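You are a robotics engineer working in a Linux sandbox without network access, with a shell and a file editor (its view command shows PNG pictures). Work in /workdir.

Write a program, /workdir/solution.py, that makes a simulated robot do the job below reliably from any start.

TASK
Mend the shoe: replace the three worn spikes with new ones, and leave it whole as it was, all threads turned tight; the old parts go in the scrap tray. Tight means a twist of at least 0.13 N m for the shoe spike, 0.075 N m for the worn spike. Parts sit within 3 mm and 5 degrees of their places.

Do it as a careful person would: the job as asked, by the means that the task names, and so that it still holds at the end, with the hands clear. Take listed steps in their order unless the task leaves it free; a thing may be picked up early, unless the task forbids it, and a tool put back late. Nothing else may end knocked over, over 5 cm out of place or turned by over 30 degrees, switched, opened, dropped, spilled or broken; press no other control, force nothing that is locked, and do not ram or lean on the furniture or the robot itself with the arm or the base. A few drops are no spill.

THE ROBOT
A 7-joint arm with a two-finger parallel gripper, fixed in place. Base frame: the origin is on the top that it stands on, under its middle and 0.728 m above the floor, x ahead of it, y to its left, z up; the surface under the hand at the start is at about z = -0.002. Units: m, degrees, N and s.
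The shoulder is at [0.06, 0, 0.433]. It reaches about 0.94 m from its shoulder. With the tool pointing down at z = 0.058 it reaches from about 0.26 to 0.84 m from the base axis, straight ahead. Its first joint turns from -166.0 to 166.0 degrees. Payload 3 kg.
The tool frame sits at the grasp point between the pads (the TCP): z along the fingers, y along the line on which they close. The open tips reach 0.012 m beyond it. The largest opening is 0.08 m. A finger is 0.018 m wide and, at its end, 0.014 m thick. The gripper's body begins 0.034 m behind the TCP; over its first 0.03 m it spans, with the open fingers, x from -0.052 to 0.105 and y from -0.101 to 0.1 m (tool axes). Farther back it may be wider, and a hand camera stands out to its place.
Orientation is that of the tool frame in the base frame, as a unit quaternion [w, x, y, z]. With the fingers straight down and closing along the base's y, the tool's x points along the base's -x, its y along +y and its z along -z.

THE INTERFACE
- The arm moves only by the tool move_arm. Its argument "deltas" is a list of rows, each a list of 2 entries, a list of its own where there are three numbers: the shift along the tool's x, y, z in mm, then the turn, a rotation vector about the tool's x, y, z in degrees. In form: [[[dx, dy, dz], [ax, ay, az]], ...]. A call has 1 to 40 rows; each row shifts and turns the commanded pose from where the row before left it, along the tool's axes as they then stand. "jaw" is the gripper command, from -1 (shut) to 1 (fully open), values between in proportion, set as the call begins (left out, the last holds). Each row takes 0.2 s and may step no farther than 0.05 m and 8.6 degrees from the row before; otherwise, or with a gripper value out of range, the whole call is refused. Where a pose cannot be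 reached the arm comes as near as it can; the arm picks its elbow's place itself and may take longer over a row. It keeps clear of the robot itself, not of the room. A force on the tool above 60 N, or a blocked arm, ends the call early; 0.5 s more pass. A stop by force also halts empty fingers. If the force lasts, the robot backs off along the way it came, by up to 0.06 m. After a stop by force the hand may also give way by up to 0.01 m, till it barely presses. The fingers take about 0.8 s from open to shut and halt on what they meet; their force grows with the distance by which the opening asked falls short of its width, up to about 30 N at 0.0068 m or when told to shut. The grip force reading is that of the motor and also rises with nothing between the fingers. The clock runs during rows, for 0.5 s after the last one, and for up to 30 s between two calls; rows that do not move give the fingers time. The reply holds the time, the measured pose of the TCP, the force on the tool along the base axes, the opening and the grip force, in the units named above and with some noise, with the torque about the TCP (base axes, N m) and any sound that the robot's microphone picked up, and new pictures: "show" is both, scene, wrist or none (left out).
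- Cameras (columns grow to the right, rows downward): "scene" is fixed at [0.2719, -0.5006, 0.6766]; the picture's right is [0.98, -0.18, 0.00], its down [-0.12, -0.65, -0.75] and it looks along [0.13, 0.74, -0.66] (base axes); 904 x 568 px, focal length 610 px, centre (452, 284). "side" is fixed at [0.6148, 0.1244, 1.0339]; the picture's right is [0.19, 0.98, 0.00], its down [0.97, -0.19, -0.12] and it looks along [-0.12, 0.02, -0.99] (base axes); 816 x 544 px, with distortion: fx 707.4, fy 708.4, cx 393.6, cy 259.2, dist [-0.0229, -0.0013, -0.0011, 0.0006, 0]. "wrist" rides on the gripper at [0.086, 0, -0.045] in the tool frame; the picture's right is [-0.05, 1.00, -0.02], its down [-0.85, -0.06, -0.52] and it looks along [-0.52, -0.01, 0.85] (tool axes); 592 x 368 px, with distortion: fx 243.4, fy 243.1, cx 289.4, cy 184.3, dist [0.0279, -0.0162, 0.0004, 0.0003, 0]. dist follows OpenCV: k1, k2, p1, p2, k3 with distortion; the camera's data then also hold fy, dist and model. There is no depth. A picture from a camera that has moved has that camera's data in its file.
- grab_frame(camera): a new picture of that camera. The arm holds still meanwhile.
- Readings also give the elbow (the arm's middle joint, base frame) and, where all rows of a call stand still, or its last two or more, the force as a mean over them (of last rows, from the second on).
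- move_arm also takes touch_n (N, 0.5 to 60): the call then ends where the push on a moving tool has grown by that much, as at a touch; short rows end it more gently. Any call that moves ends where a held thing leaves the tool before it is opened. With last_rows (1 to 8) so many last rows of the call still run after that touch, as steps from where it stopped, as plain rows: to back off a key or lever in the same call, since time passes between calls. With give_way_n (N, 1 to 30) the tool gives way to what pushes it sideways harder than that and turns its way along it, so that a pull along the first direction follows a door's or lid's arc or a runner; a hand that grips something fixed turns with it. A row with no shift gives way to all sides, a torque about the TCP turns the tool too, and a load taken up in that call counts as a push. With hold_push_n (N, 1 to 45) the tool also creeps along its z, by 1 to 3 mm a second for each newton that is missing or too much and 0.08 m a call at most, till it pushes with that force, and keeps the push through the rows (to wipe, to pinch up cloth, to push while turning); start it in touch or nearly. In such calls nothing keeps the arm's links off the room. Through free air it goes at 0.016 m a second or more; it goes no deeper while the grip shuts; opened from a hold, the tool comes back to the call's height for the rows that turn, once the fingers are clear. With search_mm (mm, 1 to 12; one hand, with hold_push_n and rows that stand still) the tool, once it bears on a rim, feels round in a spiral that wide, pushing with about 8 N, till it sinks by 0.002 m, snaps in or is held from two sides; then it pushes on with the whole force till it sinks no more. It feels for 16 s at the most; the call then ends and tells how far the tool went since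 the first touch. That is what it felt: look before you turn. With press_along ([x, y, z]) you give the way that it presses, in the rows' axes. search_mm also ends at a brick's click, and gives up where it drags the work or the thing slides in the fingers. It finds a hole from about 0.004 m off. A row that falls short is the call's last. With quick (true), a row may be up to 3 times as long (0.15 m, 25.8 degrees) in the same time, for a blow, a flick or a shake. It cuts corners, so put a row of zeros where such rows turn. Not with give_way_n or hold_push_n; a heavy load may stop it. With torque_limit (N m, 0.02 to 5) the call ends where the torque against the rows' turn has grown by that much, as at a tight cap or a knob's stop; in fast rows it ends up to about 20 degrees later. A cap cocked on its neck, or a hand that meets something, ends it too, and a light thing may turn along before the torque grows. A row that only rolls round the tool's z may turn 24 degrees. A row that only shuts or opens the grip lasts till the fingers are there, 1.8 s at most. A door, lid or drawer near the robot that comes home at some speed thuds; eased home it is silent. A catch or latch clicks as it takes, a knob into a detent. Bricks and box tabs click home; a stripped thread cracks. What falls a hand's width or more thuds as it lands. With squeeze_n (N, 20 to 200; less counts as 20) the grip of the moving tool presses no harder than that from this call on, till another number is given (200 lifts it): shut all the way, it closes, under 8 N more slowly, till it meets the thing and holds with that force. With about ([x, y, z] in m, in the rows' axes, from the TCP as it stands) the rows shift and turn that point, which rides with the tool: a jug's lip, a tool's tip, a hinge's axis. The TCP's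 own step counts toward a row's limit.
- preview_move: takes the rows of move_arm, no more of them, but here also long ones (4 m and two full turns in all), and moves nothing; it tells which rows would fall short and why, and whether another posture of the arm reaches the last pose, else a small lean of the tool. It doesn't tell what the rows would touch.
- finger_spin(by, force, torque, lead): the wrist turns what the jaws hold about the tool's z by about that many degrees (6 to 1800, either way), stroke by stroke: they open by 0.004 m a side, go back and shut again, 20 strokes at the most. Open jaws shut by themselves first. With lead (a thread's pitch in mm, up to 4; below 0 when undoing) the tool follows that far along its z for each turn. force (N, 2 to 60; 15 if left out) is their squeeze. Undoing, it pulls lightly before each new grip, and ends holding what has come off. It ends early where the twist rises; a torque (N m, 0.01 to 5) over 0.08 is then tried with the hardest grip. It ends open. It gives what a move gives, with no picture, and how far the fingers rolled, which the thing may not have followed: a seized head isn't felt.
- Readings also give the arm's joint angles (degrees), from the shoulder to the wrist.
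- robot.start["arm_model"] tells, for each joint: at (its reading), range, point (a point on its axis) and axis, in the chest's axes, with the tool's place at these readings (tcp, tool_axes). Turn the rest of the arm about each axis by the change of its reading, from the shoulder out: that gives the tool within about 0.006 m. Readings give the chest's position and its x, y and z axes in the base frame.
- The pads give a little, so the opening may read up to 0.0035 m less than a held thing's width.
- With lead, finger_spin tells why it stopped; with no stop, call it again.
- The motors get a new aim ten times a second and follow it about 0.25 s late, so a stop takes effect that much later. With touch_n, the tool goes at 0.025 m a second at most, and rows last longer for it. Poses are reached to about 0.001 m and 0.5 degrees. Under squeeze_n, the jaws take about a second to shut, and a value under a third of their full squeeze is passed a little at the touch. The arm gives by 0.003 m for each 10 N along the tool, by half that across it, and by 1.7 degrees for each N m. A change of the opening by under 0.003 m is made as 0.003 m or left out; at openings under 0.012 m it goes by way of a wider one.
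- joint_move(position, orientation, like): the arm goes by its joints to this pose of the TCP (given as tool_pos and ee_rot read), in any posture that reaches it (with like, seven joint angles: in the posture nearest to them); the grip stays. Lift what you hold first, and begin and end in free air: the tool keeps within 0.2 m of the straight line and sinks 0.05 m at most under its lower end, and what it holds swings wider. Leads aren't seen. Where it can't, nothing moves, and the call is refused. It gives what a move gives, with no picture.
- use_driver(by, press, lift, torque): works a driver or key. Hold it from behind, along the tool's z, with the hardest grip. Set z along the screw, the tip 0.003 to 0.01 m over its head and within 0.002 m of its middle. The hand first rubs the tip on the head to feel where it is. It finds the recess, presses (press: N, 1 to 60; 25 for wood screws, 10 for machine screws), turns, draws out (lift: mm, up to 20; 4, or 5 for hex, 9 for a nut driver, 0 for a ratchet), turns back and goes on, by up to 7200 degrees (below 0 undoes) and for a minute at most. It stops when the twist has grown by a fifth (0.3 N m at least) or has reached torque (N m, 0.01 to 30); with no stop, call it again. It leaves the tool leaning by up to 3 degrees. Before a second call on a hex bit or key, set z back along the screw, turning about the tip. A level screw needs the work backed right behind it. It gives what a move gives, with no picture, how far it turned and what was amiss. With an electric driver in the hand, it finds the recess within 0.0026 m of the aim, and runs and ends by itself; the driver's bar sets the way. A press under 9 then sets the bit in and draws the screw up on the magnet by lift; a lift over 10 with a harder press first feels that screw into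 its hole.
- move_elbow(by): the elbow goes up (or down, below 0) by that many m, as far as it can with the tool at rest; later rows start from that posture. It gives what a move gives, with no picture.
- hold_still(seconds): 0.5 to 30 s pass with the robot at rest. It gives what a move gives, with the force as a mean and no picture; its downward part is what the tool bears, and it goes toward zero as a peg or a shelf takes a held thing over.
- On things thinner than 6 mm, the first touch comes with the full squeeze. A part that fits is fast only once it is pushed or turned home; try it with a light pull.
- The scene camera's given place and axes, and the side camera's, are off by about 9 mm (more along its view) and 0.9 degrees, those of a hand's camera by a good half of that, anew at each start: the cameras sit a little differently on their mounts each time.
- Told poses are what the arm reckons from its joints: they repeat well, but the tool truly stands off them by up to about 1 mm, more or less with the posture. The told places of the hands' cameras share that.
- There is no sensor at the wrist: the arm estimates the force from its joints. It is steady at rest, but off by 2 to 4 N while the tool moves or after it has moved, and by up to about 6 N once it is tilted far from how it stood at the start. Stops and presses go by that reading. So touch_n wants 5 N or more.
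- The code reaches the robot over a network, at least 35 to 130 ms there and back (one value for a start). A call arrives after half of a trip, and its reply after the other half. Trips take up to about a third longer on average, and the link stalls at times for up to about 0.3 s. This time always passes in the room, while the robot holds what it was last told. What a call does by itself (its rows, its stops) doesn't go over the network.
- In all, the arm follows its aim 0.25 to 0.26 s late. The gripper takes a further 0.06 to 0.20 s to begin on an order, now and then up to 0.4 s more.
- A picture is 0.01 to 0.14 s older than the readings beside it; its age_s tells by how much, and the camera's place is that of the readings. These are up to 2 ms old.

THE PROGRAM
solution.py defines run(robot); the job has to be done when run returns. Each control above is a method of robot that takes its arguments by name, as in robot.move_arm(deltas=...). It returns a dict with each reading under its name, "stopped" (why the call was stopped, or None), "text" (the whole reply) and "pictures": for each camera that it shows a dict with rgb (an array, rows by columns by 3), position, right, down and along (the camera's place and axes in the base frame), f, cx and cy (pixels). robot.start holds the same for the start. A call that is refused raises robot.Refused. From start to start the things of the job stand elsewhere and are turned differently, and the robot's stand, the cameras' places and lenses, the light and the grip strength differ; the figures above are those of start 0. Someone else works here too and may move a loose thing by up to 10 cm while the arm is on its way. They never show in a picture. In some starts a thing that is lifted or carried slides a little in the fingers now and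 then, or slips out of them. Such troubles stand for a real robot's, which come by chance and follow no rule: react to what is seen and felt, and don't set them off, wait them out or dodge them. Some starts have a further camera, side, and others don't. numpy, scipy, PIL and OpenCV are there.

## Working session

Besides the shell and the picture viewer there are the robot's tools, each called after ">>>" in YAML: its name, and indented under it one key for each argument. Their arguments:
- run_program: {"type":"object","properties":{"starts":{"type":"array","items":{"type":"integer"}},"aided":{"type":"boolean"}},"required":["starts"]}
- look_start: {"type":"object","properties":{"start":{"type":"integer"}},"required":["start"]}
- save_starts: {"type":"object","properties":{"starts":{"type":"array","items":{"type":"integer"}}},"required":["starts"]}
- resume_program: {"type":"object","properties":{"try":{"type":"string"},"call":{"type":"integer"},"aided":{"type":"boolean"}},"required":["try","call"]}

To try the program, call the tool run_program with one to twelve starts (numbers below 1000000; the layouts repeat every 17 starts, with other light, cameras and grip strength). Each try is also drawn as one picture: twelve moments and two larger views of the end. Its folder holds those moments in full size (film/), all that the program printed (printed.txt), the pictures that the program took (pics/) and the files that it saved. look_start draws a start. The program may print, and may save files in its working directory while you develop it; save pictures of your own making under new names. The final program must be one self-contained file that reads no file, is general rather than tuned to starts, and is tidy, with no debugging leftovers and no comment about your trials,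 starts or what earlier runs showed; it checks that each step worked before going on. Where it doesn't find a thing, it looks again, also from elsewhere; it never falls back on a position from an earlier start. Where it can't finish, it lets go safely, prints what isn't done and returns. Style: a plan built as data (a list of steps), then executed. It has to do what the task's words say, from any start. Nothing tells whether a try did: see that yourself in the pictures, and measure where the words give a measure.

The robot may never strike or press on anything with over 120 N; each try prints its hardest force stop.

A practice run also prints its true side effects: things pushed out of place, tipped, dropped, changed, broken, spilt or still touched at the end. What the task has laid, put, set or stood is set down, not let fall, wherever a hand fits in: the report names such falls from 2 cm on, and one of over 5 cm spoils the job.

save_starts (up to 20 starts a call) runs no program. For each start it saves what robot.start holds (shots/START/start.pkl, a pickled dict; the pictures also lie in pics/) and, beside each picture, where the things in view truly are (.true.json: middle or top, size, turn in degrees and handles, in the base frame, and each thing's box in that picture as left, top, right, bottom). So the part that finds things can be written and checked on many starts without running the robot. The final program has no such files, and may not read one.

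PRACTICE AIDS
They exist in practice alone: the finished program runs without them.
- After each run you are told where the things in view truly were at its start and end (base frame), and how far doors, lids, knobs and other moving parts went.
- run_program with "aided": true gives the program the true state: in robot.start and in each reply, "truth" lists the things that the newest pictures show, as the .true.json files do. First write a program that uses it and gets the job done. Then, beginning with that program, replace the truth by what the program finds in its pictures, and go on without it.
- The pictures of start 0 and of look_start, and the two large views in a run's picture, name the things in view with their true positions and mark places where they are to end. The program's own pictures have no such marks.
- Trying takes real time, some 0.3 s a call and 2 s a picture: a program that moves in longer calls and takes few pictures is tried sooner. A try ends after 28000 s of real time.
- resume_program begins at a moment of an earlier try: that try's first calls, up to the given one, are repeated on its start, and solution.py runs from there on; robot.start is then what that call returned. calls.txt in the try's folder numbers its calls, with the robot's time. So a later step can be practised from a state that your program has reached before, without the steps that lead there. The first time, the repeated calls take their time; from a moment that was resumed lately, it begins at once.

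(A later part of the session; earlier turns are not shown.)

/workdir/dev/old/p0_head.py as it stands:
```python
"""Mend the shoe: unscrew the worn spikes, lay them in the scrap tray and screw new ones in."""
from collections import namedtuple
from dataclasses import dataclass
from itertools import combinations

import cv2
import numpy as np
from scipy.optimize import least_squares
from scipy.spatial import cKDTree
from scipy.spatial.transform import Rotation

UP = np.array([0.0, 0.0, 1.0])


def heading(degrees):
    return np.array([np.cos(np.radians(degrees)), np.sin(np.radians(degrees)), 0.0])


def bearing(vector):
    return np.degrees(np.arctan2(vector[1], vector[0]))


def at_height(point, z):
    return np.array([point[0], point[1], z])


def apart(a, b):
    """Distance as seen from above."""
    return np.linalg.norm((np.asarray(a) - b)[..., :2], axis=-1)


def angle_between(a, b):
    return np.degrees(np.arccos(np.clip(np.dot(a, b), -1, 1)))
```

>>> run_program:
  starts: [2,6,7,8,10,13,14]
  aided: true

```text
start 2: the program ran to its end; ended at 988 s after 540 calls; force stops 0; side effects: none; picture: runs/014_start2/film.png
truly, at the start (base frame, m): shoe spike middle [0.353, -0.521, 0.131], turned -84.0 degrees; shoe spike middle [0.552, -0.647, 0.003], turned -140.0 degrees; shoe spike middle [0.374, -0.475, 0.131], turned -84.0 degrees; shoe spike middle [0.319, -0.434, 0.131], turned -84.0 degrees; shoe spike middle [0.084, -0.332, 0.003], turned 27.0 degrees; shoe spike middle [0.308, -0.318, 0.131], turned -84.0 degrees; shoe spike middle [0.274, -0.565, 0.003], turned 101.0 degrees; worn spike middle [0.322, -0.481, 0.131], turned -84.0 degrees; worn spike middle [0.367, -0.429, 0.131], turned -84.0 degrees; worn spike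 middle [0.352, -0.313, 0.131], turned -84.0 degrees; spike scrap top [0.407, -0.219, 0.0], turned -105.0 degrees
truly, at the end (base frame, m): 
^^^^^^^^^^^^^^^^^^^^^^^^^^^^^^^
AssertionError: dev cut-off

clock 988 cpu 282 real 1074 pics 99

start 6: the program ran to its end; ended at 992 s after 517 calls; force stops 0; side effects: none; picture: runs/014_start6/film.png
truly, at the start (base frame, m): shoe spike middle [0.199, 0.34, 0.141], turned -131.0 degrees; shoe spike middle [0.209, 0.396, 0.141], turned -131.0 degrees; shoe spike middle [0.073, 0.351, 0.0], turned -63.0 degrees; shoe spike middle [0.244, 0.433, 0.141], turned -131.0 degrees; shoe spike middle [0.034, 0.323, 0.0], turned -144.0 degrees; shoe spike middle [0.179, 0.266, 0.0], turned -146.0 degrees; shoe spike middle [0.369, 0.497, 0.141], turned -131.0 degrees; worn spike middle [0.331, 0.529, 0.141], turned -131.0 degrees; worn spike middle [0.253, 0.357, 0.141], turned -131.0 degrees; worn spike middle [0.285, 0.398, 0.141], turned -131.0 degrees; spike scrap top [0.414, 0.636, -0.004], turned -140.0 degrees
truly, at the end (base frame, m): shoe spike middle [0.199, 0.34, 0.141], turned -129.0 degrees; shoe spike middle [0.209, 0.396, 0.141], turned -128.0 degrees; shoe spike middle [0.285, 0.398, 0.141], turned 56.0 degrees; shoe spike middle [0.244, 0.433, 0.141], turned -130.0 degrees; shoe spike middle [0.331, 0.529, 0.141], turned 122.0 degrees; shoe spike middle [0.179, 0.266, 0.0], turned -146.0 degrees; shoe spike middle [0.369, 0.497, 0.141], turned -129.0 degrees; worn spike middle [0.413, 0.636, 0.004], turned 24.0 degrees; worn spike middle [0.4, 0.663, 0.004], turned -62.0 degrees; worn spike middle [0.441, 0.652, 0.004], turned 42.0 degrees; spike scrap top [0.414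, 0.636, -0.004], turned -140.0 degrees; scrap tray middle [0.414, 0.636, 0.004], turned -140.0 degrees; spike block middle [0.13, 0.182, 0.0], turned 19.0 degrees
Not done: start new spike 3 in its thread; turn new spike 3 tight
clock 992 cpu 142 real 939 pics 91

start 7: the program ran to its end; ended at 1121 s after 570 calls; force stops 0; side effects: none; picture: runs/014_start7/film.png
truly, at the start (base frame, m): shoe spike middle [0.246, 0.323, 0.143], turned -95.0 degrees; shoe spike middle [0.472, 0.207, 0.005], turned 99.0 degrees; shoe spike middle [0.278, 0.367, 0.143], turned -95.0 degrees; shoe spike middle [0.116, 0.418, 0.005], turned -137.0 degrees; shoe spike middle [0.507, 0.406, 0.005], turned -71.0 degrees; shoe spike middle [0.24, 0.548, 0.143], turned -95.0 degrees; shoe spike middle [0.289, 0.544, 0.143], turned -95.0 degrees; worn spike middle [0.281, 0.418, 0.143], turned -95.0 degrees; worn spike middle [0.228, 0.423, 0.143], turned -95.0 degrees; worn spike middle [0.222, 0.372, 0.143], turned -95.0 degrees; spike scrap top [0.262, 0.722, 0.002], turned -61.0 degrees
truly, at the end (base frame, m): shoe spike middle [0.246, 0.323, 0.143], turned -92.0 degrees; shoe spike middle [0.228, 0.423, 0.144], turned 167.0 degrees; shoe spike middle [0.278, 0.367, 0.143], turned -92.0 degrees; shoe spike middle [0.222, 0.372, 0.143], turned -28.0 degrees; shoe spike middle [0.281, 0.418, 0.143], turned 124.0 degrees; shoe spike middle [0.24, 0.548, 0.143], turned -94.0 degrees; shoe spike middle [0.289, 0.544, 0.143], turned -94.0 degrees; worn spike middle [0.278, 0.7, 0.009], turned -1.0 degrees; worn spike middle [0.248, 0.751, 0.009], turned -57.0 degrees; worn spike middle [0.263, 0.724, 0.009], turned -3.0 degrees; spike scrap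 top [0.262, 0.724, 0.002], turned -61.0 degrees; scrap tray middle [0.262, 0.724, 0.009], turned -61.0 degrees
The shoe is mended.
clock 1121 cpu 141 real 1023 pics 93

start 8: the program ran to its end; ended at 1028 s after 499 calls; force stops 0; side effects: none; picture: runs/014_start8/film.png
truly, at the start (base frame, m): shoe spike middle [0.362, 0.359, 0.133], turned -90.0 degrees; shoe spike middle [0.335, 0.404, 0.133], turned -90.0 degrees; shoe spike middle [0.389, 0.403, 0.133], turned -90.0 degrees; shoe spike middle [0.337, 0.452, 0.133], turned -90.0 degrees; shoe spike middle [0.281, 0.503, 0.003], turned -108.0 degrees; shoe spike middle [0.251, 0.168, 0.003], turned 69.0 degrees; shoe spike middle [0.441, 0.14, 0.003], turned 180.0 degrees; worn spike middle [0.387, 0.451, 0.133], turned -90.0 degrees; worn spike middle [0.34, 0.571, 0.133], turned -90.0 degrees; worn spike middle [0.386, 0.57, 0.133], turned -90.0 degrees; spike scrap top [0.281, 0.74, -0.001], turned -83.0 degrees; spike block middle [0.377, 0.248, 0.002], turned 56.0 degrees; masking tape middle [0.711, 0.037, 0.009], turned -43.0 degrees
truly, at the end (base frame, m): shoe spike middle [0.362, 0.359, 0.133], turned -87.0 degrees; shoe spike middle [0.335, 0.404, 0.133], turned -86.0 degrees; shoe spike middle [0.389, 0.403, 0.133], turned -86.0 degrees; shoe spike middle [0.337, 0.452, 0.133], turned -88.0 degrees; shoe spike middle [0.386, 0.57, 0.133], turned 106.0 degrees; shoe spike middle [0.387, 0.451, 0.133], turned 109.0 degrees; shoe spike middle [0.34, 0.571, 0.133], turned -20.0 degrees; worn spike middle [0.282, 0.713, 0.006], turned -157.0 degrees; worn spike middle [0.282, 0.741, 0.006], turned -159.0 degrees; worn spike middle [0.254, 0.741, 0.006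], turned -80.0 degrees; spike scrap top [0.281, 0.741, -0.001], turned -83.0 degrees; spike block middle [0.377, 0.248, 0.002], turned 56.0 degrees; scrap tray middle [0.281, 0.741, 0.006], turned -83.0 degrees
The shoe is mended.
clock 1028 cpu 110 real 957 pics 75

start 10: the program ran to its end; ended at 1088 s after 521 calls; force stops 0; side effects: none; picture: runs/014_start10/film.png
truly, at the start (base frame, m): shoe spike middle [0.349, 0.219, 0.136], turned -95.0 degrees; shoe spike middle [0.325, 0.267, 0.136], turned -95.0 degrees; shoe spike middle [0.54, 0.427, 0.001], turned -55.0 degrees; shoe spike middle [0.332, 0.316, 0.136], turned -95.0 degrees; shoe spike middle [0.487, 0.028, 0.001], turned -57.0 degrees; shoe spike middle [0.272, 0.215, 0.001], turned 168.0 degrees; shoe spike middle [0.392, 0.435, 0.136], turned -95.0 degrees; worn spike middle [0.344, 0.439, 0.136], turned -95.0 degrees; worn spike middle [0.383, 0.312, 0.136], turned -95.0 degrees; worn spike middle [0.381, 0.262, 0.136], turned -95.0 degrees; spike scrap top [0.419, 0.6, -0.002], turned -75.0 degrees
truly, at the end (base frame, m): shoe spike middle [0.349, 0.219, 0.136], turned -91.0 degrees; shoe spike middle [0.325, 0.267, 0.136], turned -92.0 degrees; shoe spike middle [0.344, 0.439, 0.136], turned 27.0 degrees; shoe spike middle [0.332, 0.316, 0.136], turned -95.0 degrees; shoe spike middle [0.383, 0.312, 0.136], turned 57.0 degrees; shoe spike middle [0.381, 0.262, 0.136], turned -20.0 degrees; shoe spike middle [0.392, 0.435, 0.136], turned -95.0 degrees; worn spike middle [0.419, 0.601, 0.005], turned -41.0 degrees; worn spike middle [0.433, 0.577, 0.005], turned -18.0 degrees; worn spike middle [0.404, 0.624, 0.005], turned -9.0 degrees; spike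 scrap top [0.419, 0.6, -0.002], turned -75.0 degrees; scrap tray middle [0.419, 0.6, 0.005], turned -75.0 degrees
The shoe is mended.
clock 1088 cpu 132 real 1011 pics 74

start 13: the program ran to its end; ended at 1082 s after 568 calls; force stops 0; side effects: none; picture: runs/014_start13/film.png
truly, at the start (base frame, m): shoe spike middle [0.548, 0.431, 0.146], turned 6.0 degrees; shoe spike middle [0.654, 0.554, 0.004], turned 105.0 degrees; shoe spike middle [0.437, 0.543, 0.004], turned 154.0 degrees; shoe spike middle [0.452, 0.393, 0.146], turned 6.0 degrees; shoe spike middle [0.446, 0.447, 0.146], turned 6.0 degrees; shoe spike middle [0.323, 0.381, 0.146], turned 6.0 degrees; shoe spike middle [0.479, 0.598, 0.004], turned 64.0 degrees; worn spike middle [0.504, 0.397, 0.146], turned 6.0 degrees; worn spike middle [0.498, 0.455, 0.146], turned 6.0 degrees; worn spike middle [0.318, 0.431, 0.146], turned 6.0 degrees; spike scrap top [0.132, 0.414, 0.001], turned 22.0 degrees; spike block middle [0.66, 0.376, 0.022], turned 147.0 degrees
truly, at the end (base frame, m): shoe spike middle [0.548, 0.431, 0.146], turned 7.0 degrees; shoe spike middle [0.504, 0.397, 0.146], turned -143.0 degrees; shoe spike middle [0.318, 0.431, 0.146], turned 24.0 degrees; shoe spike middle [0.452, 0.393, 0.146], turned 7.0 degrees; shoe spike middle [0.446, 0.447, 0.146], turned 8.0 degrees; shoe spike middle [0.323, 0.381, 0.146], turned 9.0 degrees; shoe spike middle [0.498, 0.455, 0.146], turned 96.0 degrees; worn spike middle [0.116, 0.439, 0.009], turned 93.0 degrees; worn spike middle [0.147, 0.387, 0.009], turned 103.0 degrees; worn spike middle [0.131, 0.414, 0.009], turned 61.0 degrees; spike scrap top [0.132, 0.415, 0.001], turned 22.0 degrees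; spike block middle [0.66, 0.376, 0.022], turned 147.0 degrees
The shoe is mended.
clock 1082 cpu 153 real 1038 pics 87

start 14: the program ran to its end; ended at 987 s after 523 calls; force stops 0; side effects: none; picture: runs/014_start14/film.png
truly, at the start (base frame, m): shoe spike middle [0.243, 0.699, 0.004], turned -81.0 degrees; shoe spike middle [0.24, 0.388, 0.132], turned -134.0 degrees; shoe spike middle [0.278, 0.35, 0.132], turned -134.0 degrees; shoe spike middle [0.274, 0.42, 0.132], turned -134.0 degrees; shoe spike middle [0.171, 0.309, 0.004], turned -179.0 degrees; shoe spike middle [0.289, 0.272, 0.004], turned 39.0 degrees; shoe spike middle [0.391, 0.472, 0.132], turned -134.0 degrees; worn spike middle [0.228, 0.338, 0.132], turned -134.0 degrees; worn spike middle [0.358, 0.503, 0.132], turned -134.0 degrees; worn spike middle [0.31, 0.386, 0.132], turned -134.0 degrees; spike scrap top [0.5, 0.627, 0.001], turned -134.0 degrees
truly, at the end (base frame, m): shoe spike middle [0.358, 0.503, 0.133], turned 38.0 degrees; shoe spike middle [0.24, 0.388, 0.132], turned -133.0 degrees; shoe spike middle [0.278, 0.35, 0.133], turned -133.0 degrees; shoe spike middle [0.274, 0.42, 0.133], turned -133.0 degrees; shoe spike middle [0.228, 0.338, 0.133], turned -121.0 degrees; shoe spike middle [0.31, 0.386, 0.133], turned 145.0 degrees; shoe spike middle [0.391, 0.472, 0.133], turned -130.0 degrees; worn spike middle [0.515, 0.606, 0.007], turned 4.0 degrees; worn spike middle [0.502, 0.63, 0.007], turned 125.0 degrees; worn spike middle [0.478, 0.616, 0.007], turned 83.0 degrees; spike scrap top [0.501, 0.629, 0.001], turned -134.0 degrees; scrap tray middle [0.501, 0.629, 0.007], turned -134.0 degrees; spike block middle [0.114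, 0.22, 0.003], turned -80.0 degrees
The shoe is mended.
clock 986 cpu 141 real 930 pics 82
```

```bash
cd /workdir/dev; wc -l p*.py; grep TROUBLE ../runs/014_*/log.txt
```

```text
   62 p0_head.py
  397 p1_vis.py
  112 p2_room.py
  401 p3_arm.py
  476 p4_job.py
 1448 total
../runs/014_start13/log.txt: 213.2   72 TROUBLE lay worn spike 1 in the scrap tray the hand finds no way there
../runs/014_start13/log.txt: 290.1   83 TROUBLE start new spike 1 in its thread the new spike is not where it was expected
../runs/014_start2/log.txt: 499.6  115 TROUBLE start new spike 2 in its thread the hand finds no way there
../runs/014_start2/log.txt: 756.5  151 TROUBLE start new spike 3 in its thread the hand finds no way there
../runs/014_start2/log.txt: 790.6  169 TROUBLE start new spike 3 in its thread the hand finds no way there
../runs/014_start2/log.txt: 824.6  188 TROUBLE start new spike 3 in its thread the hand finds no way there
../runs/014_start2/log.txt: 857.2  207 TROUBLE start new spike 3 in its thread the hand finds no way there
../runs/014_start2/log.txt: 890.6  226 TROUBLE start new spike 3 in its thread the hand finds no way there
../runs/014_start2/log.txt: 923.1  245 TROUBLE start new spike 3 in its thread the hand finds no way there
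../runs/014_start2/log.txt: 955.9  264 TROUBLE start new spike 3 in its thread the hand finds no way there
../runs/014_start2/log.txt: 988.2  282 TROUBLE start new spike 3 in its thread the hand finds no way there
../runs/014_start6/log.txt: 771.9  107 TROUBLE start new spike 3 in its thread the hand finds no way there
../runs/014_start6/log.txt: 791.4  112 TROUBLE start new spike 3 in its thread the hand finds no way there
../runs/014_start6/log.txt: 810.1  116 TROUBLE start new spike 3 in its thread the hand finds no way there
../runs/014_start6/log.txt: 829.5  121 TROUBLE start new spike 3 in its thread the hand finds no way there
../runs/014_start6/log.txt: 848.5  126 TROUBLE start new spike 3 in its thread the hand finds no way there
../runs/014_start6/log.txt: 867.8  130 TROUBLE start new spike 3 in its thread the hand finds no way there
../runs/014_start6/log.txt: 887.2  135 TROUBLE start new spike 3 in its thread the hand finds no way there
../runs/014_start6/log.txt: 906.2  139 TROUBLE start new spike 3 in its thread the hand finds no way there
../runs/014_start7/log.txt: 559.6  100 TROUBLE start new spike 2 in its thread the spike slipped out of the fingers
```

```bash
cd /workdir/dev; cat p0_head.py p1_vis.py
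```

```text
"""Mend the shoe: unscrew the worn spikes, lay them in the scrap tray and screw new ones in.

Lengths are in metres and angles in degrees. A spike's place is the middle of its head.
"""
import heapq
from collections import namedtuple
from contextlib import suppress
from dataclasses import dataclass, replace
from functools import cached_property
from itertools import chain, combinations, islice, product

import cv2
import numpy as np
from scipy.optimize import least_squares
from scipy.spatial import ConvexHull, cKDTree
from scipy.spatial.transform import Rotation

UP = np.array([0.0, 0.0, 1.0])
import pickle, time, traceback  # dev
np.set_printoptions(suppress=True, precision=4, linewidth=200)  # dev
DEV = dict(pics=[], file=None, clock=0)  # dev
def true(tag, p, axes=np.eye(3)):  # dev
    T = [t for t in DEV.get('truth') or [] if t['name'] in ('shoe spike', 'worn spike')]  # dev
    if T: t = min(T, key=lambda t: np.linalg.norm(t['centre'] - p)); log('TRUE', tag, t['name'], t['centre'], 'est-true', ((p - t['centre'] - 0.12 * t['size'][0] * UP) @ axes * 1000).round(1), 'tilt', t['tilt'], 'yaw', t['yaw'], t['size'][0])  # dev
def log(*a): print('%6.1f %4.0f' % (DEV['clock'], time.process_time()), *a, file=DEV['file'], flush=True)  # dev


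class Trouble(Exception):
    """A step did not work out."""


class Stuck(Trouble):
    """The arm met something or fell short of its place."""


def heading(degrees):
    return np.array([np.cos(np.radians(degrees)), np.sin(np.radians(degrees)), 0.0])


def bearing(vector):
    return np.degrees(np.arctan2(vector[1], vector[0]))


def at_height(point, z):
    return np.array([point[0], point[1], z])


def apart(a, b):
    """Distance as seen from above."""
    return np.linalg.norm((np.asarray(a) - b)[..., :2], axis=-1)


def angle_between(a, b):
    return np.degrees(np.arccos(np.clip(np.dot(a, b), -1, 1)))


def circle(radius, z=0.0, count=18):
    return np.array([radius * heading(360 * i / count) + z * UP for i in range(count)])


def corners(box):
    return np.array(list(product(*box)))
from p0_head import *  # part
# ---------------------------------------------------------------- pictures

USUAL_RADIUS = 0.0115
USUAL_SOLE_HEIGHT = 0.14
MOUNT_SPREAD = np.array([0.004, 0.004, 0.006, 0.008, 0.008, 0.008])


class View:
    """An undistorted picture with the place and axes (right, down, along) of its camera."""

    def __init__(self, picture, mount=(0.0,) * 6, pose=None):
        self.pose = pose
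        self.f = picture["f"]
        self.lens = np.array([[self.f, 0, picture["cx"]], [0, picture.get("fy", self.f), picture["cy"]], [0, 0, 1]])
        self.rgb = np.asarray(picture["rgb"], np.float32)
        self.usable = np.ones(self.rgb.shape[:2], np.uint8)
        if "dist" in picture:
            distortion = np.asarray(picture["dist"], float)
            self.rgb, self.usable = (cv2.undistort(image, self.lens, distortion) for image in (self.rgb, self.usable))
        self.size = self.rgb.shape[1::-1]
        self.told_place = np.asarray(picture["position"], float)
        self.told_turn = Rotation.from_matrix(np.column_stack([picture[k] for k in ("right", "down", "along")]))
        self.correct(mount)

    def correct(self, mount):
        """Apply the error of the camera's mount: a shift and a turn in its own axes."""
        self.place = self.told_place + self.told_turn.apply(mount[:3])
        self.axes = (self.told_turn * Rotation.from_rotvec(mount[3:])).as_matrix()

    def hide(self, body):
        cv2.fillConvexPoly(self.usable, cv2.convexHull(self.pixel(body).astype(np.int32)), 0)

    def depth(self, points):
        return (points - self.place) @ self.axes[:, 2]

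    def pixel(self, points):
        seen = (points - self.place) @ self.axes @ self.lens.T
        return seen[..., :2] / np.maximum(seen[..., 2:], 1e-4)

    def ray(self, pixels):
        pixels = np.asarray(pixels, float)
        rays = np.concatenate([pixels, np.ones_like(pixels[..., :1])], -1) @ np.linalg.inv(self.lens).T @ self.axes.T
        return rays / np.linalg.norm(rays, axis=-1, keepdims=True)

    def on_level(self, pixels, z):
        rays = self.ray(pixels)
        return self.place + rays * ((z - self.place[2]) / np.minimum(rays[..., 2], -1e-3))[..., None]

    def from_level(self, z):
        """The homography that takes (x, y) on a level plane to pixels."""
        return self.lens @ self.axes.T @ np.column_stack([[1, 0, 0], [0, 1, 0], z * UP - self.place])

    def nearest_in_line(self, point, expected):
        """Of all places that look the same as the point, the one nearest to the expected place."""
        ray = self.ray(self.pixel(point))
        return point + ray * (ray @ (expected - point))

    def patch(self, pixel, half):
        return cv2.getRectSubPix(self.rgb, (2 * half + 1,) * 2, tuple(np.clip(pixel, 0, self.size).tolist()))

    def colours(self, points):
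        """The colours seen at points in the room, and which of them are in plain view."""
        pixels = self.pixel(points)
        within = np.all((pixels >= 0) & (pixels < self.size), axis=1)
        return sample(self.rgb, pixels), within & (sample(self.usable, pixels) > 0)


def sample(image, pixels):
    batches = np.array_split(np.asarray(pixels, np.float32), 1 + len(pixels) // 30000)
    return np.concatenate([cv2.remap(image, batch[None], None, cv2.INTER_LINEAR, borderMode=cv2.BORDER_REPLICATE)[0]
                           for batch in batches])


def warmth(rgb):
    """High on orange and tan, near zero on grey, below zero on blue."""
    return (rgb[..., 0] - rgb[..., 2]) / (rgb[..., 0] + rgb[..., 2] + 25)


def orangeness(rgb):
    """High on bright orange alone."""
    red, green, blue = np.moveaxis(rgb, -1, 0)
    return (red - 0.8 * green - 0.2 * blue) / (red + green + 130)


def redness(rgb):
    """Sets orange off from wood, in light and shade alike."""
    return (rgb[..., 0] - rgb[..., 1]) / (rgb[..., 0] + rgb[..., 1] + 40)


def outlines(image, level):
    """The outer borders of the patches that lie above a level, each with its area."""
    found, _ = cv2.findContours((image > level).astype(np.uint8), cv2.RETR_LIST, cv2.CHAIN_APPROX_NONE)
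    areas = [-cv2.contourArea(outline, oriented=True) for outline in found]
    return [(outline[:, 0], area) for outline, area in zip(found, areas) if area >= 12]


# ---------------------------------------------------------------- spikes from afar

Blob = namedtuple("Blob", "view pixel radius inside around")


def blobs(view, image, levels, z, contrast):
    """Patches of a spike's size, were they at height z, in which the image exceeds its surroundings."""
    image = cv2.GaussianBlur(image, (0, 0), 0.7)
    round_about = circle(1.0, count=24)[:, :2]
    found = []
    for level in levels:
        for outline, area in outlines(image, level):
            middle, reach = cv2.minEnclosingCircle(outline)
            size = np.sqrt(area / np.pi) + 0.5
            if size < 0.68 * reach:
                continue
            inner, outer = middle + 0.7 * (outline - middle), middle + (1.15 * reach + 2) * round_about
            high, low = np.median(sample(image, inner)), np.median(sample(image, outer))
            if high < low + contrast or outer.min() < -2 or np.any(outer.max(0) > np.add(view.size, 1)):
                continue
            if 0.6 < size * view.depth(view.on_level(middle, z)) / (view.f * USUAL_RADIUS) < 1.45:
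                colours = (np.median(sample(view.rgb, pixels), 0) for pixels in (inner, outer))
                found.append((abs(level - (high + low) / 2), Blob(view, outline.mean(0), size, *colours)))
    kept = []
    for _, blob in sorted(found, key=lambda entry: entry[0]):
        if all(np.linalg.norm(blob.pixel - other.pixel) > other.radius for other in kept):
            kept.append(blob)
    return kept


def sole_blobs(view, z=USUAL_SOLE_HEIGHT):
    """Spikes of either colour against the grey sole."""
    return [blob for blob in blobs(view, warmth(view.rgb), np.arange(0.0, 0.45, 0.05), z, 0.17)
            if warmth(blob.around) < 0.14 and warmth(blob.inside) > 0.12]


def orange_blobs(view, z):
    return [blob for blob in blobs(view, orangeness(view.rgb), np.arange(0.08, 0.3, 0.015), z, 0.033)
            if orangeness(blob.inside) > 0.13]


def changed_blobs(view, earlier, z):
    """Patches of a spike's size that differ from an earlier picture taken from the same place."""
    to_earlier = earlier.from_level(z) @ np.linalg.inv(view.from_level(z))
    before = cv2.warpPerspective(earlier.rgb, to_earlier, view.size, flags=cv2.INTER_LINEAR | cv2.WARP_INVERSE_MAP)
    ratio = cv2.GaussianBlur(np.log((view.rgb + 20) / (before + 20)), (0, 0), 1.5)
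    change = np.linalg.norm(ratio - np.median(ratio, (0, 1)), axis=2) * view.usable
    return blobs(view, change, np.geomspace(0.06, 1.0, 14), z, 0.07)


def button(blob):
    """The pixel of the dark button in a spike's middle."""
    half = int(1.2 * blob.radius) + 2
    red = cv2.resize(blob.view.patch(blob.pixel, half)[..., 0], None, fx=5, fy=5, interpolation=cv2.INTER_CUBIC)
    width = 2 * int(2.2 * blob.radius) + 1
    dip = cv2.morphologyEx(red, cv2.MORPH_BLACKHAT, cv2.getStructuringElement(cv2.MORPH_ELLIPSE, (width, width)))
    offsets = (np.indices(dip.shape)[::-1].transpose(1, 2, 0) - 2) / 5 - half
    smooth = cv2.GaussianBlur(dip, (0, 0), 0.7 * blob.radius) * (np.linalg.norm(offsets, axis=2) < 0.45 * blob.radius)
    middle = offsets.reshape(-1, 2)[smooth.argmax()]
    for _ in range(3):
        near = np.linalg.norm(offsets - middle, axis=2) < 0.4 * blob.radius
        weight = np.clip(dip[near] / max(dip[near].max(), 1e-6) - 0.35, 1e-9, 0.4)
        middle = weight @ offsets[near] / weight.sum()
    return blob.pixel + middle


@dataclass(eq=False)
class Spot:
    """A point in the room with the blobs that show it."""
    place: np.ndarray
    blobs: list

    @property
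    def orangeness(self):
        return np.median([orangeness(blob.inside) for blob in self.blobs])

    @property
    def radius(self):
        return np.median([blob.radius * blob.view.depth(self.place) / blob.view.f for blob in self.blobs])

    def centred(self):
        """The place by the spike's button, which a partly hidden outline doesn't put off."""
        origins = np.array([blob.view.place for blob in self.blobs])
        rays = np.array([blob.view.ray(button(blob)) for blob in self.blobs])
        while len(rays) >= 3:
            place = crossing(origins, rays)
            misses = np.linalg.norm(np.cross(place - origins, rays), axis=1)
            if misses.max() < 0.001:
                return place
            origins, rays = (np.delete(rows, misses.argmax(), 0) for rows in (origins, rays))
        return self.place


def crossing(origins, rays):
    """The point nearest to a bundle of rays; leading axes hold several bundles."""
    across = np.eye(3) - rays[..., :, None] * rays[..., None, :]
    return np.linalg.solve(across.sum(-3) + 1e-9 * np.eye(3), (across @ origins[..., None]).sum(-3))[..., 0]


def spots(seen, heights, tolerance, least):
    """The points within a range of heights on which the blobs of at least so many views agree, surest first."""
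    numbers = np.unique([id(blob.view) for blob in seen], return_inverse=True)[1]
    pairs = [[i, j] for i, j in combinations(range(len(seen)), 2) if numbers[i] != numbers[j]]
    if not pairs:
        return []
    origins = np.array([blob.view.place for blob in seen])
    rays = np.array([blob.view.ray(blob.pixel) for blob in seen])
    points = crossing(origins[pairs], rays[pairs])
    gaps = np.linalg.norm(np.cross(points[:, None] - origins[pairs], rays[pairs]), axis=2).sum(1)
    points = points[(points[:, 2] > heights[0]) & (points[:, 2] < heights[1]) & (gaps < tolerance)]
    misses = np.linalg.norm(np.cross(points[:, None] - origins, rays), axis=2) / tolerance
    votes = np.where(misses < 1, 1 - 0.5 * misses, 0)
    of_view = [np.flatnonzero(numbers == number) for number in np.unique(numbers)]
    found = []
    while len(points):
        best = votes[sum(votes[:, group].max(1) for group in of_view).argmax()]
        members = [group[best[group].argmax()] for group in of_view if best[group].any()]
        if len(members) < least:
            break
        spot = Spot(crossing(origins[members], rays[members]), [seen[i] for i in members])
        if all(apart(spot.place, other.place) > 1.5 * USUAL_RADIUS for other in found):
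            found.append(spot)
        votes[:, members] = 0
    return found


def calibrate(marks, felt_height=None):
    """The wrist camera's mount error, from the buttons of spikes seen from many sides.

    The marks' places are refined along with it; felt_height is that of the first mark, where it is known by touch.
    """
    seen = {}
    for number, mark in enumerate(marks):
        for blob in mark.blobs:
            if blob.view.ray(blob.pixel)[2] < -0.7:
                seen.setdefault(blob.view, []).append([number, *button(blob)])
    seen = {view: np.array(rows) for view, rows in seen.items()}
    guess = np.concatenate([np.zeros(6)] + [mark.place for mark in marks])

    def misses(unknowns):
        mount, places = unknowns[:6], unknowns[6:].reshape(-1, 3)
        errors = [0.3 * mount / MOUNT_SPREAD, unknowns - guess]
        if felt_height is not None:
            errors.append([(places[0, 2] - felt_height) / 0.0007])
        for view, rows in seen.items():
            view.correct(mount)
            off = (view.pixel(places[rows[:, 0].astype(int)]) - rows[:, 1:]).ravel()
            errors.append(off / (1 + 4 * off ** 2) ** 0.3)
        return np.concatenate(errors)

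    best = least_squares(misses, guess, x_scale=0.001, max_nfev=25).x
    log('calibrate', len(marks), best[:6] * 1000, 'px', np.median(np.abs(misses(best))))  # dev
    for mark, place in zip(marks, best[6:].reshape(-1, 3)):
        mark.place = place
    return best[:6]


# ---------------------------------------------------------------- a new spike from close by

# The parts of a new spike in units of its radius, each with 1 where it is orange.
HEAD_TOP, STEM_END = 0.385, 0.865
STEM = np.vstack([circle(0.33, -STEM_END), circle(0.33, -0.43)]), 1
DISC = np.vstack([circle(1.0, -0.43), circle(1.0, -0.22), circle(0.8, -0.08)]), 1
LUG = [[r, side * half_width, z] for side in (-1, 1)
       for r, half_width, z in ((0.49, 0.2, -0.15), (0.98, 0.2, -0.2), (0.84, 0.15, 0.42), (1.01, 0.15, 0.34))]
CROWN = [(Rotation.from_euler("z", a, degrees=True).apply(LUG), 1) for a in range(0, 360, 60)]
CROWN.append((np.vstack([circle(0.21, -0.1), circle(0.21, 0.15)]), 0))


class Match(namedtuple("Match", "likeness place axes")):
    @property
    def axis(self):
        return self.axes[:, 2]


def drawing(view, place, axes, radius, pixel, half):
    """Where a new spike would show orange in the patch round a pixel."""
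    canvas = np.zeros((4 * (2 * half + 1),) * 2, np.uint8)
    eye = (view.place - place) @ axes
    crown = sorted(CROWN, key=lambda part: part[0].mean(0)[:2] @ eye[:2])
    for points, shade in [STEM, DISC, *crown] if eye[2] > 0 else [*crown, DISC, STEM]:
        drawn = 4 * (view.pixel(place + radius * points @ axes.T) - pixel + half) + 1.5
        cv2.fillConvexPoly(canvas, cv2.convexHull((16 * drawn).astype(np.int32)), 255 * shade, shift=4)
    small = cv2.resize(canvas, None, fx=0.25, fy=0.25, interpolation=cv2.INTER_AREA)
    return cv2.GaussianBlur(small.astype(np.float32) / 255, (0, 0), 0.8)


def match(view, guess, radius):
    """The place and axes of the new spike that the view shows near a guessed place."""
    pixel, size = view.pixel(guess), view.f * radius / view.depth(guess)
    half, slack = int(1.45 * size), int(0.7 * size)
    red = redness(view.patch(pixel, half + slack))
    top = np.percentile(red, 93)
    red = np.clip(red, 0.4 * top, top)
    tries = []
    for tilt, spin in product(range(0, 181, 15), range(0, 60, 15)):
        for way in np.linspace(0, 360, 1 + int(21 * np.sin(np.radians(tilt))), endpoint=False):
            axes = Rotation.from_euler("ZYZ", [way, tilt, spin], degrees=True).as_matrix()
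            scores = cv2.matchTemplate(red, drawing(view, guess, axes, radius, pixel, half), cv2.TM_CCOEFF_NORMED)
            _, score, _, corner = cv2.minMaxLoc(scores)
            place = view.place + view.ray(pixel + corner - slack) * np.linalg.norm(guess - view.place)
            tries.append(Match(score, place, axes))
    rough = heapq.nlargest(3, tries, key=lambda fit: fit.likeness)
    best = max((refine(view, fit.place, fit.axes, radius, half) for fit in rough), key=lambda fit: fit.likeness)
    # A spike has the same outline when mirrored in depth; only from the side of its lugs is the dark button seen.
    ray = view.ray(view.pixel(best.place))
    twin = refine(view, best.place, (best.axes - 2 * np.outer(ray, ray @ best.axes)) * [1, -1, 1], radius, half)
    front, back = sorted([best, twin], key=lambda fit: fit.axis @ ray)
    middle, disc = (view.colours(front.place + radius * points @ front.axes.T)[0][:, 0]
                    for points in (circle(0.12, 0.1), circle(0.6, -0.1)))
    darkness = 0.65 - middle.min() / (np.median(disc) + 1)
    return front if front.likeness + 0.05 * darkness > back.likeness else back


def refine(view, place, axes, radius, half):
    """Shift and turn the drawn spike until it covers the orange in the picture."""
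    pixel = view.pixel(place)
    ray = view.ray(pixel)

    def moved(step):
        return place + 0.0003 * (step[:3] + 4 * ray * (ray @ step[:3])), cv2.Rodrigues(0.04 * step[3:])[0] @ axes

    def drawn(step):
        return drawing(view, *moved(step), radius, pixel, half)

    red, cover = redness(view.patch(pixel, half)), drawn(np.zeros(6))
    high, low = np.median(red[cover > 0.7]), np.percentile(red[cover < 0.02], 80)
    if high < low + 0.02:
        return Match(0.0, place, axes)
    orange = cv2.GaussianBlur(np.clip(1.6 * (red - low) / (high - low) - 0.3, 0, 1), (0, 0), 0.7)
    for _ in range(10):
        slopes = np.column_stack([(drawn(step) - drawn(-step)).ravel() / 2 for step in np.eye(6)])
        step = np.linalg.lstsq(slopes, (orange - cover).ravel().astype(float), rcond=0.01)[0]
        place, axes = moved(np.clip(step, -2, 2))
        cover = drawn(np.zeros(6))
    return Match(np.corrcoef(orange.ravel(), cover.ravel())[0, 1], place, axes)


# ---------------------------------------------------------------- the scrap tray

TRAY_RIM, TRAY_FLOOR = 0.023, 0.003


@dataclass(eq=False)
class Tray:
    """The blue square tray: its middle at table height, half its width, its turn and its warmth."""
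    middle: np.ndarray
    half: float
    turn: float
    shade: float

    def points(self, local, height):
        return self.middle + np.asarray(local) @ [heading(self.turn), heading(self.turn + 90)] + height * UP

    def border(self, inset, height):
        ways = circle(1.0, count=80)[:, :2]
        return self.points((self.half - inset) * ways / np.linalg.norm(ways, 8, axis=1, keepdims=True), height)

    def is_blue(self, colours):
        return warmth(colours) < 0.3 * self.shade

    def stands_in(self, view):
        colours, shown = view.colours(self.border(0.009, TRAY_RIM / 2))
        return shown.sum() > 20 and self.is_blue(colours[shown]).mean() > 0.75

    def contents(self, views):
        """Points, 3 mm apart, on what lies in the tray."""
        line = np.arange(0.009 - self.half, self.half - 0.009, 0.003)
        grid = self.points(list(product(line, line)), 0.011)
        votes = sum(shown * np.where(self.is_blue(colours), -1, 1)
                    for colours, shown in (view.colours(grid) for view in views))
        taken = (votes > 0).reshape(len(line), -1).astype(np.uint8)
        return grid[cv2.morphologyEx(taken, cv2.MORPH_OPEN, np.ones((3, 3)), borderValue=0).ravel() > 0]


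def blue_squares(view, table):
    image = cv2.GaussianBlur(-warmth(view.rgb), (0, 0), 1.0)
    found = []
    for level in np.arange(0.05, 0.5, 0.05):
        for outline, area in outlines(image, level):
            if area < 400 or area < 0.8 * cv2.contourArea(cv2.convexHull(outline)):
                continue
            hull = cv2.convexHull(view.on_level(outline, table + 0.7 * TRAY_RIM)[:, :2].astype(np.float32))
            middle, sides, turn = cv2.minAreaRect(hull)
            if max(0.08, 0.82 * max(sides)) < min(sides) < 0.15 and cv2.contourArea(hull) > 0.89 * np.prod(sides):
                shade = -np.median(sample(image, 0.8 * outline + 0.2 * outline.mean(0)))
                found.append(Tray(at_height(middle, table), min(sides) / 2, turn, shade))
    return found


def find_tray(views, table):
    """The blue square on which the views agree, or None."""
    squares = [square for view in views for square in blue_squares(view, table)]
    groups = [[other for other in squares if apart(square.middle, other.middle) < 0.015] for square in squares]
    group = max(groups, key=len, default=[])
    if len(group) < 2:
        return None
    middle, half, shade = (np.median([getattr(square, name) for square in group], 0)
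                           for name in ("middle", "half", "shade"))
    return Tray(middle, half, bearing(sum(heading(4 * square.turn) for square in group)) / 4, shade)
```

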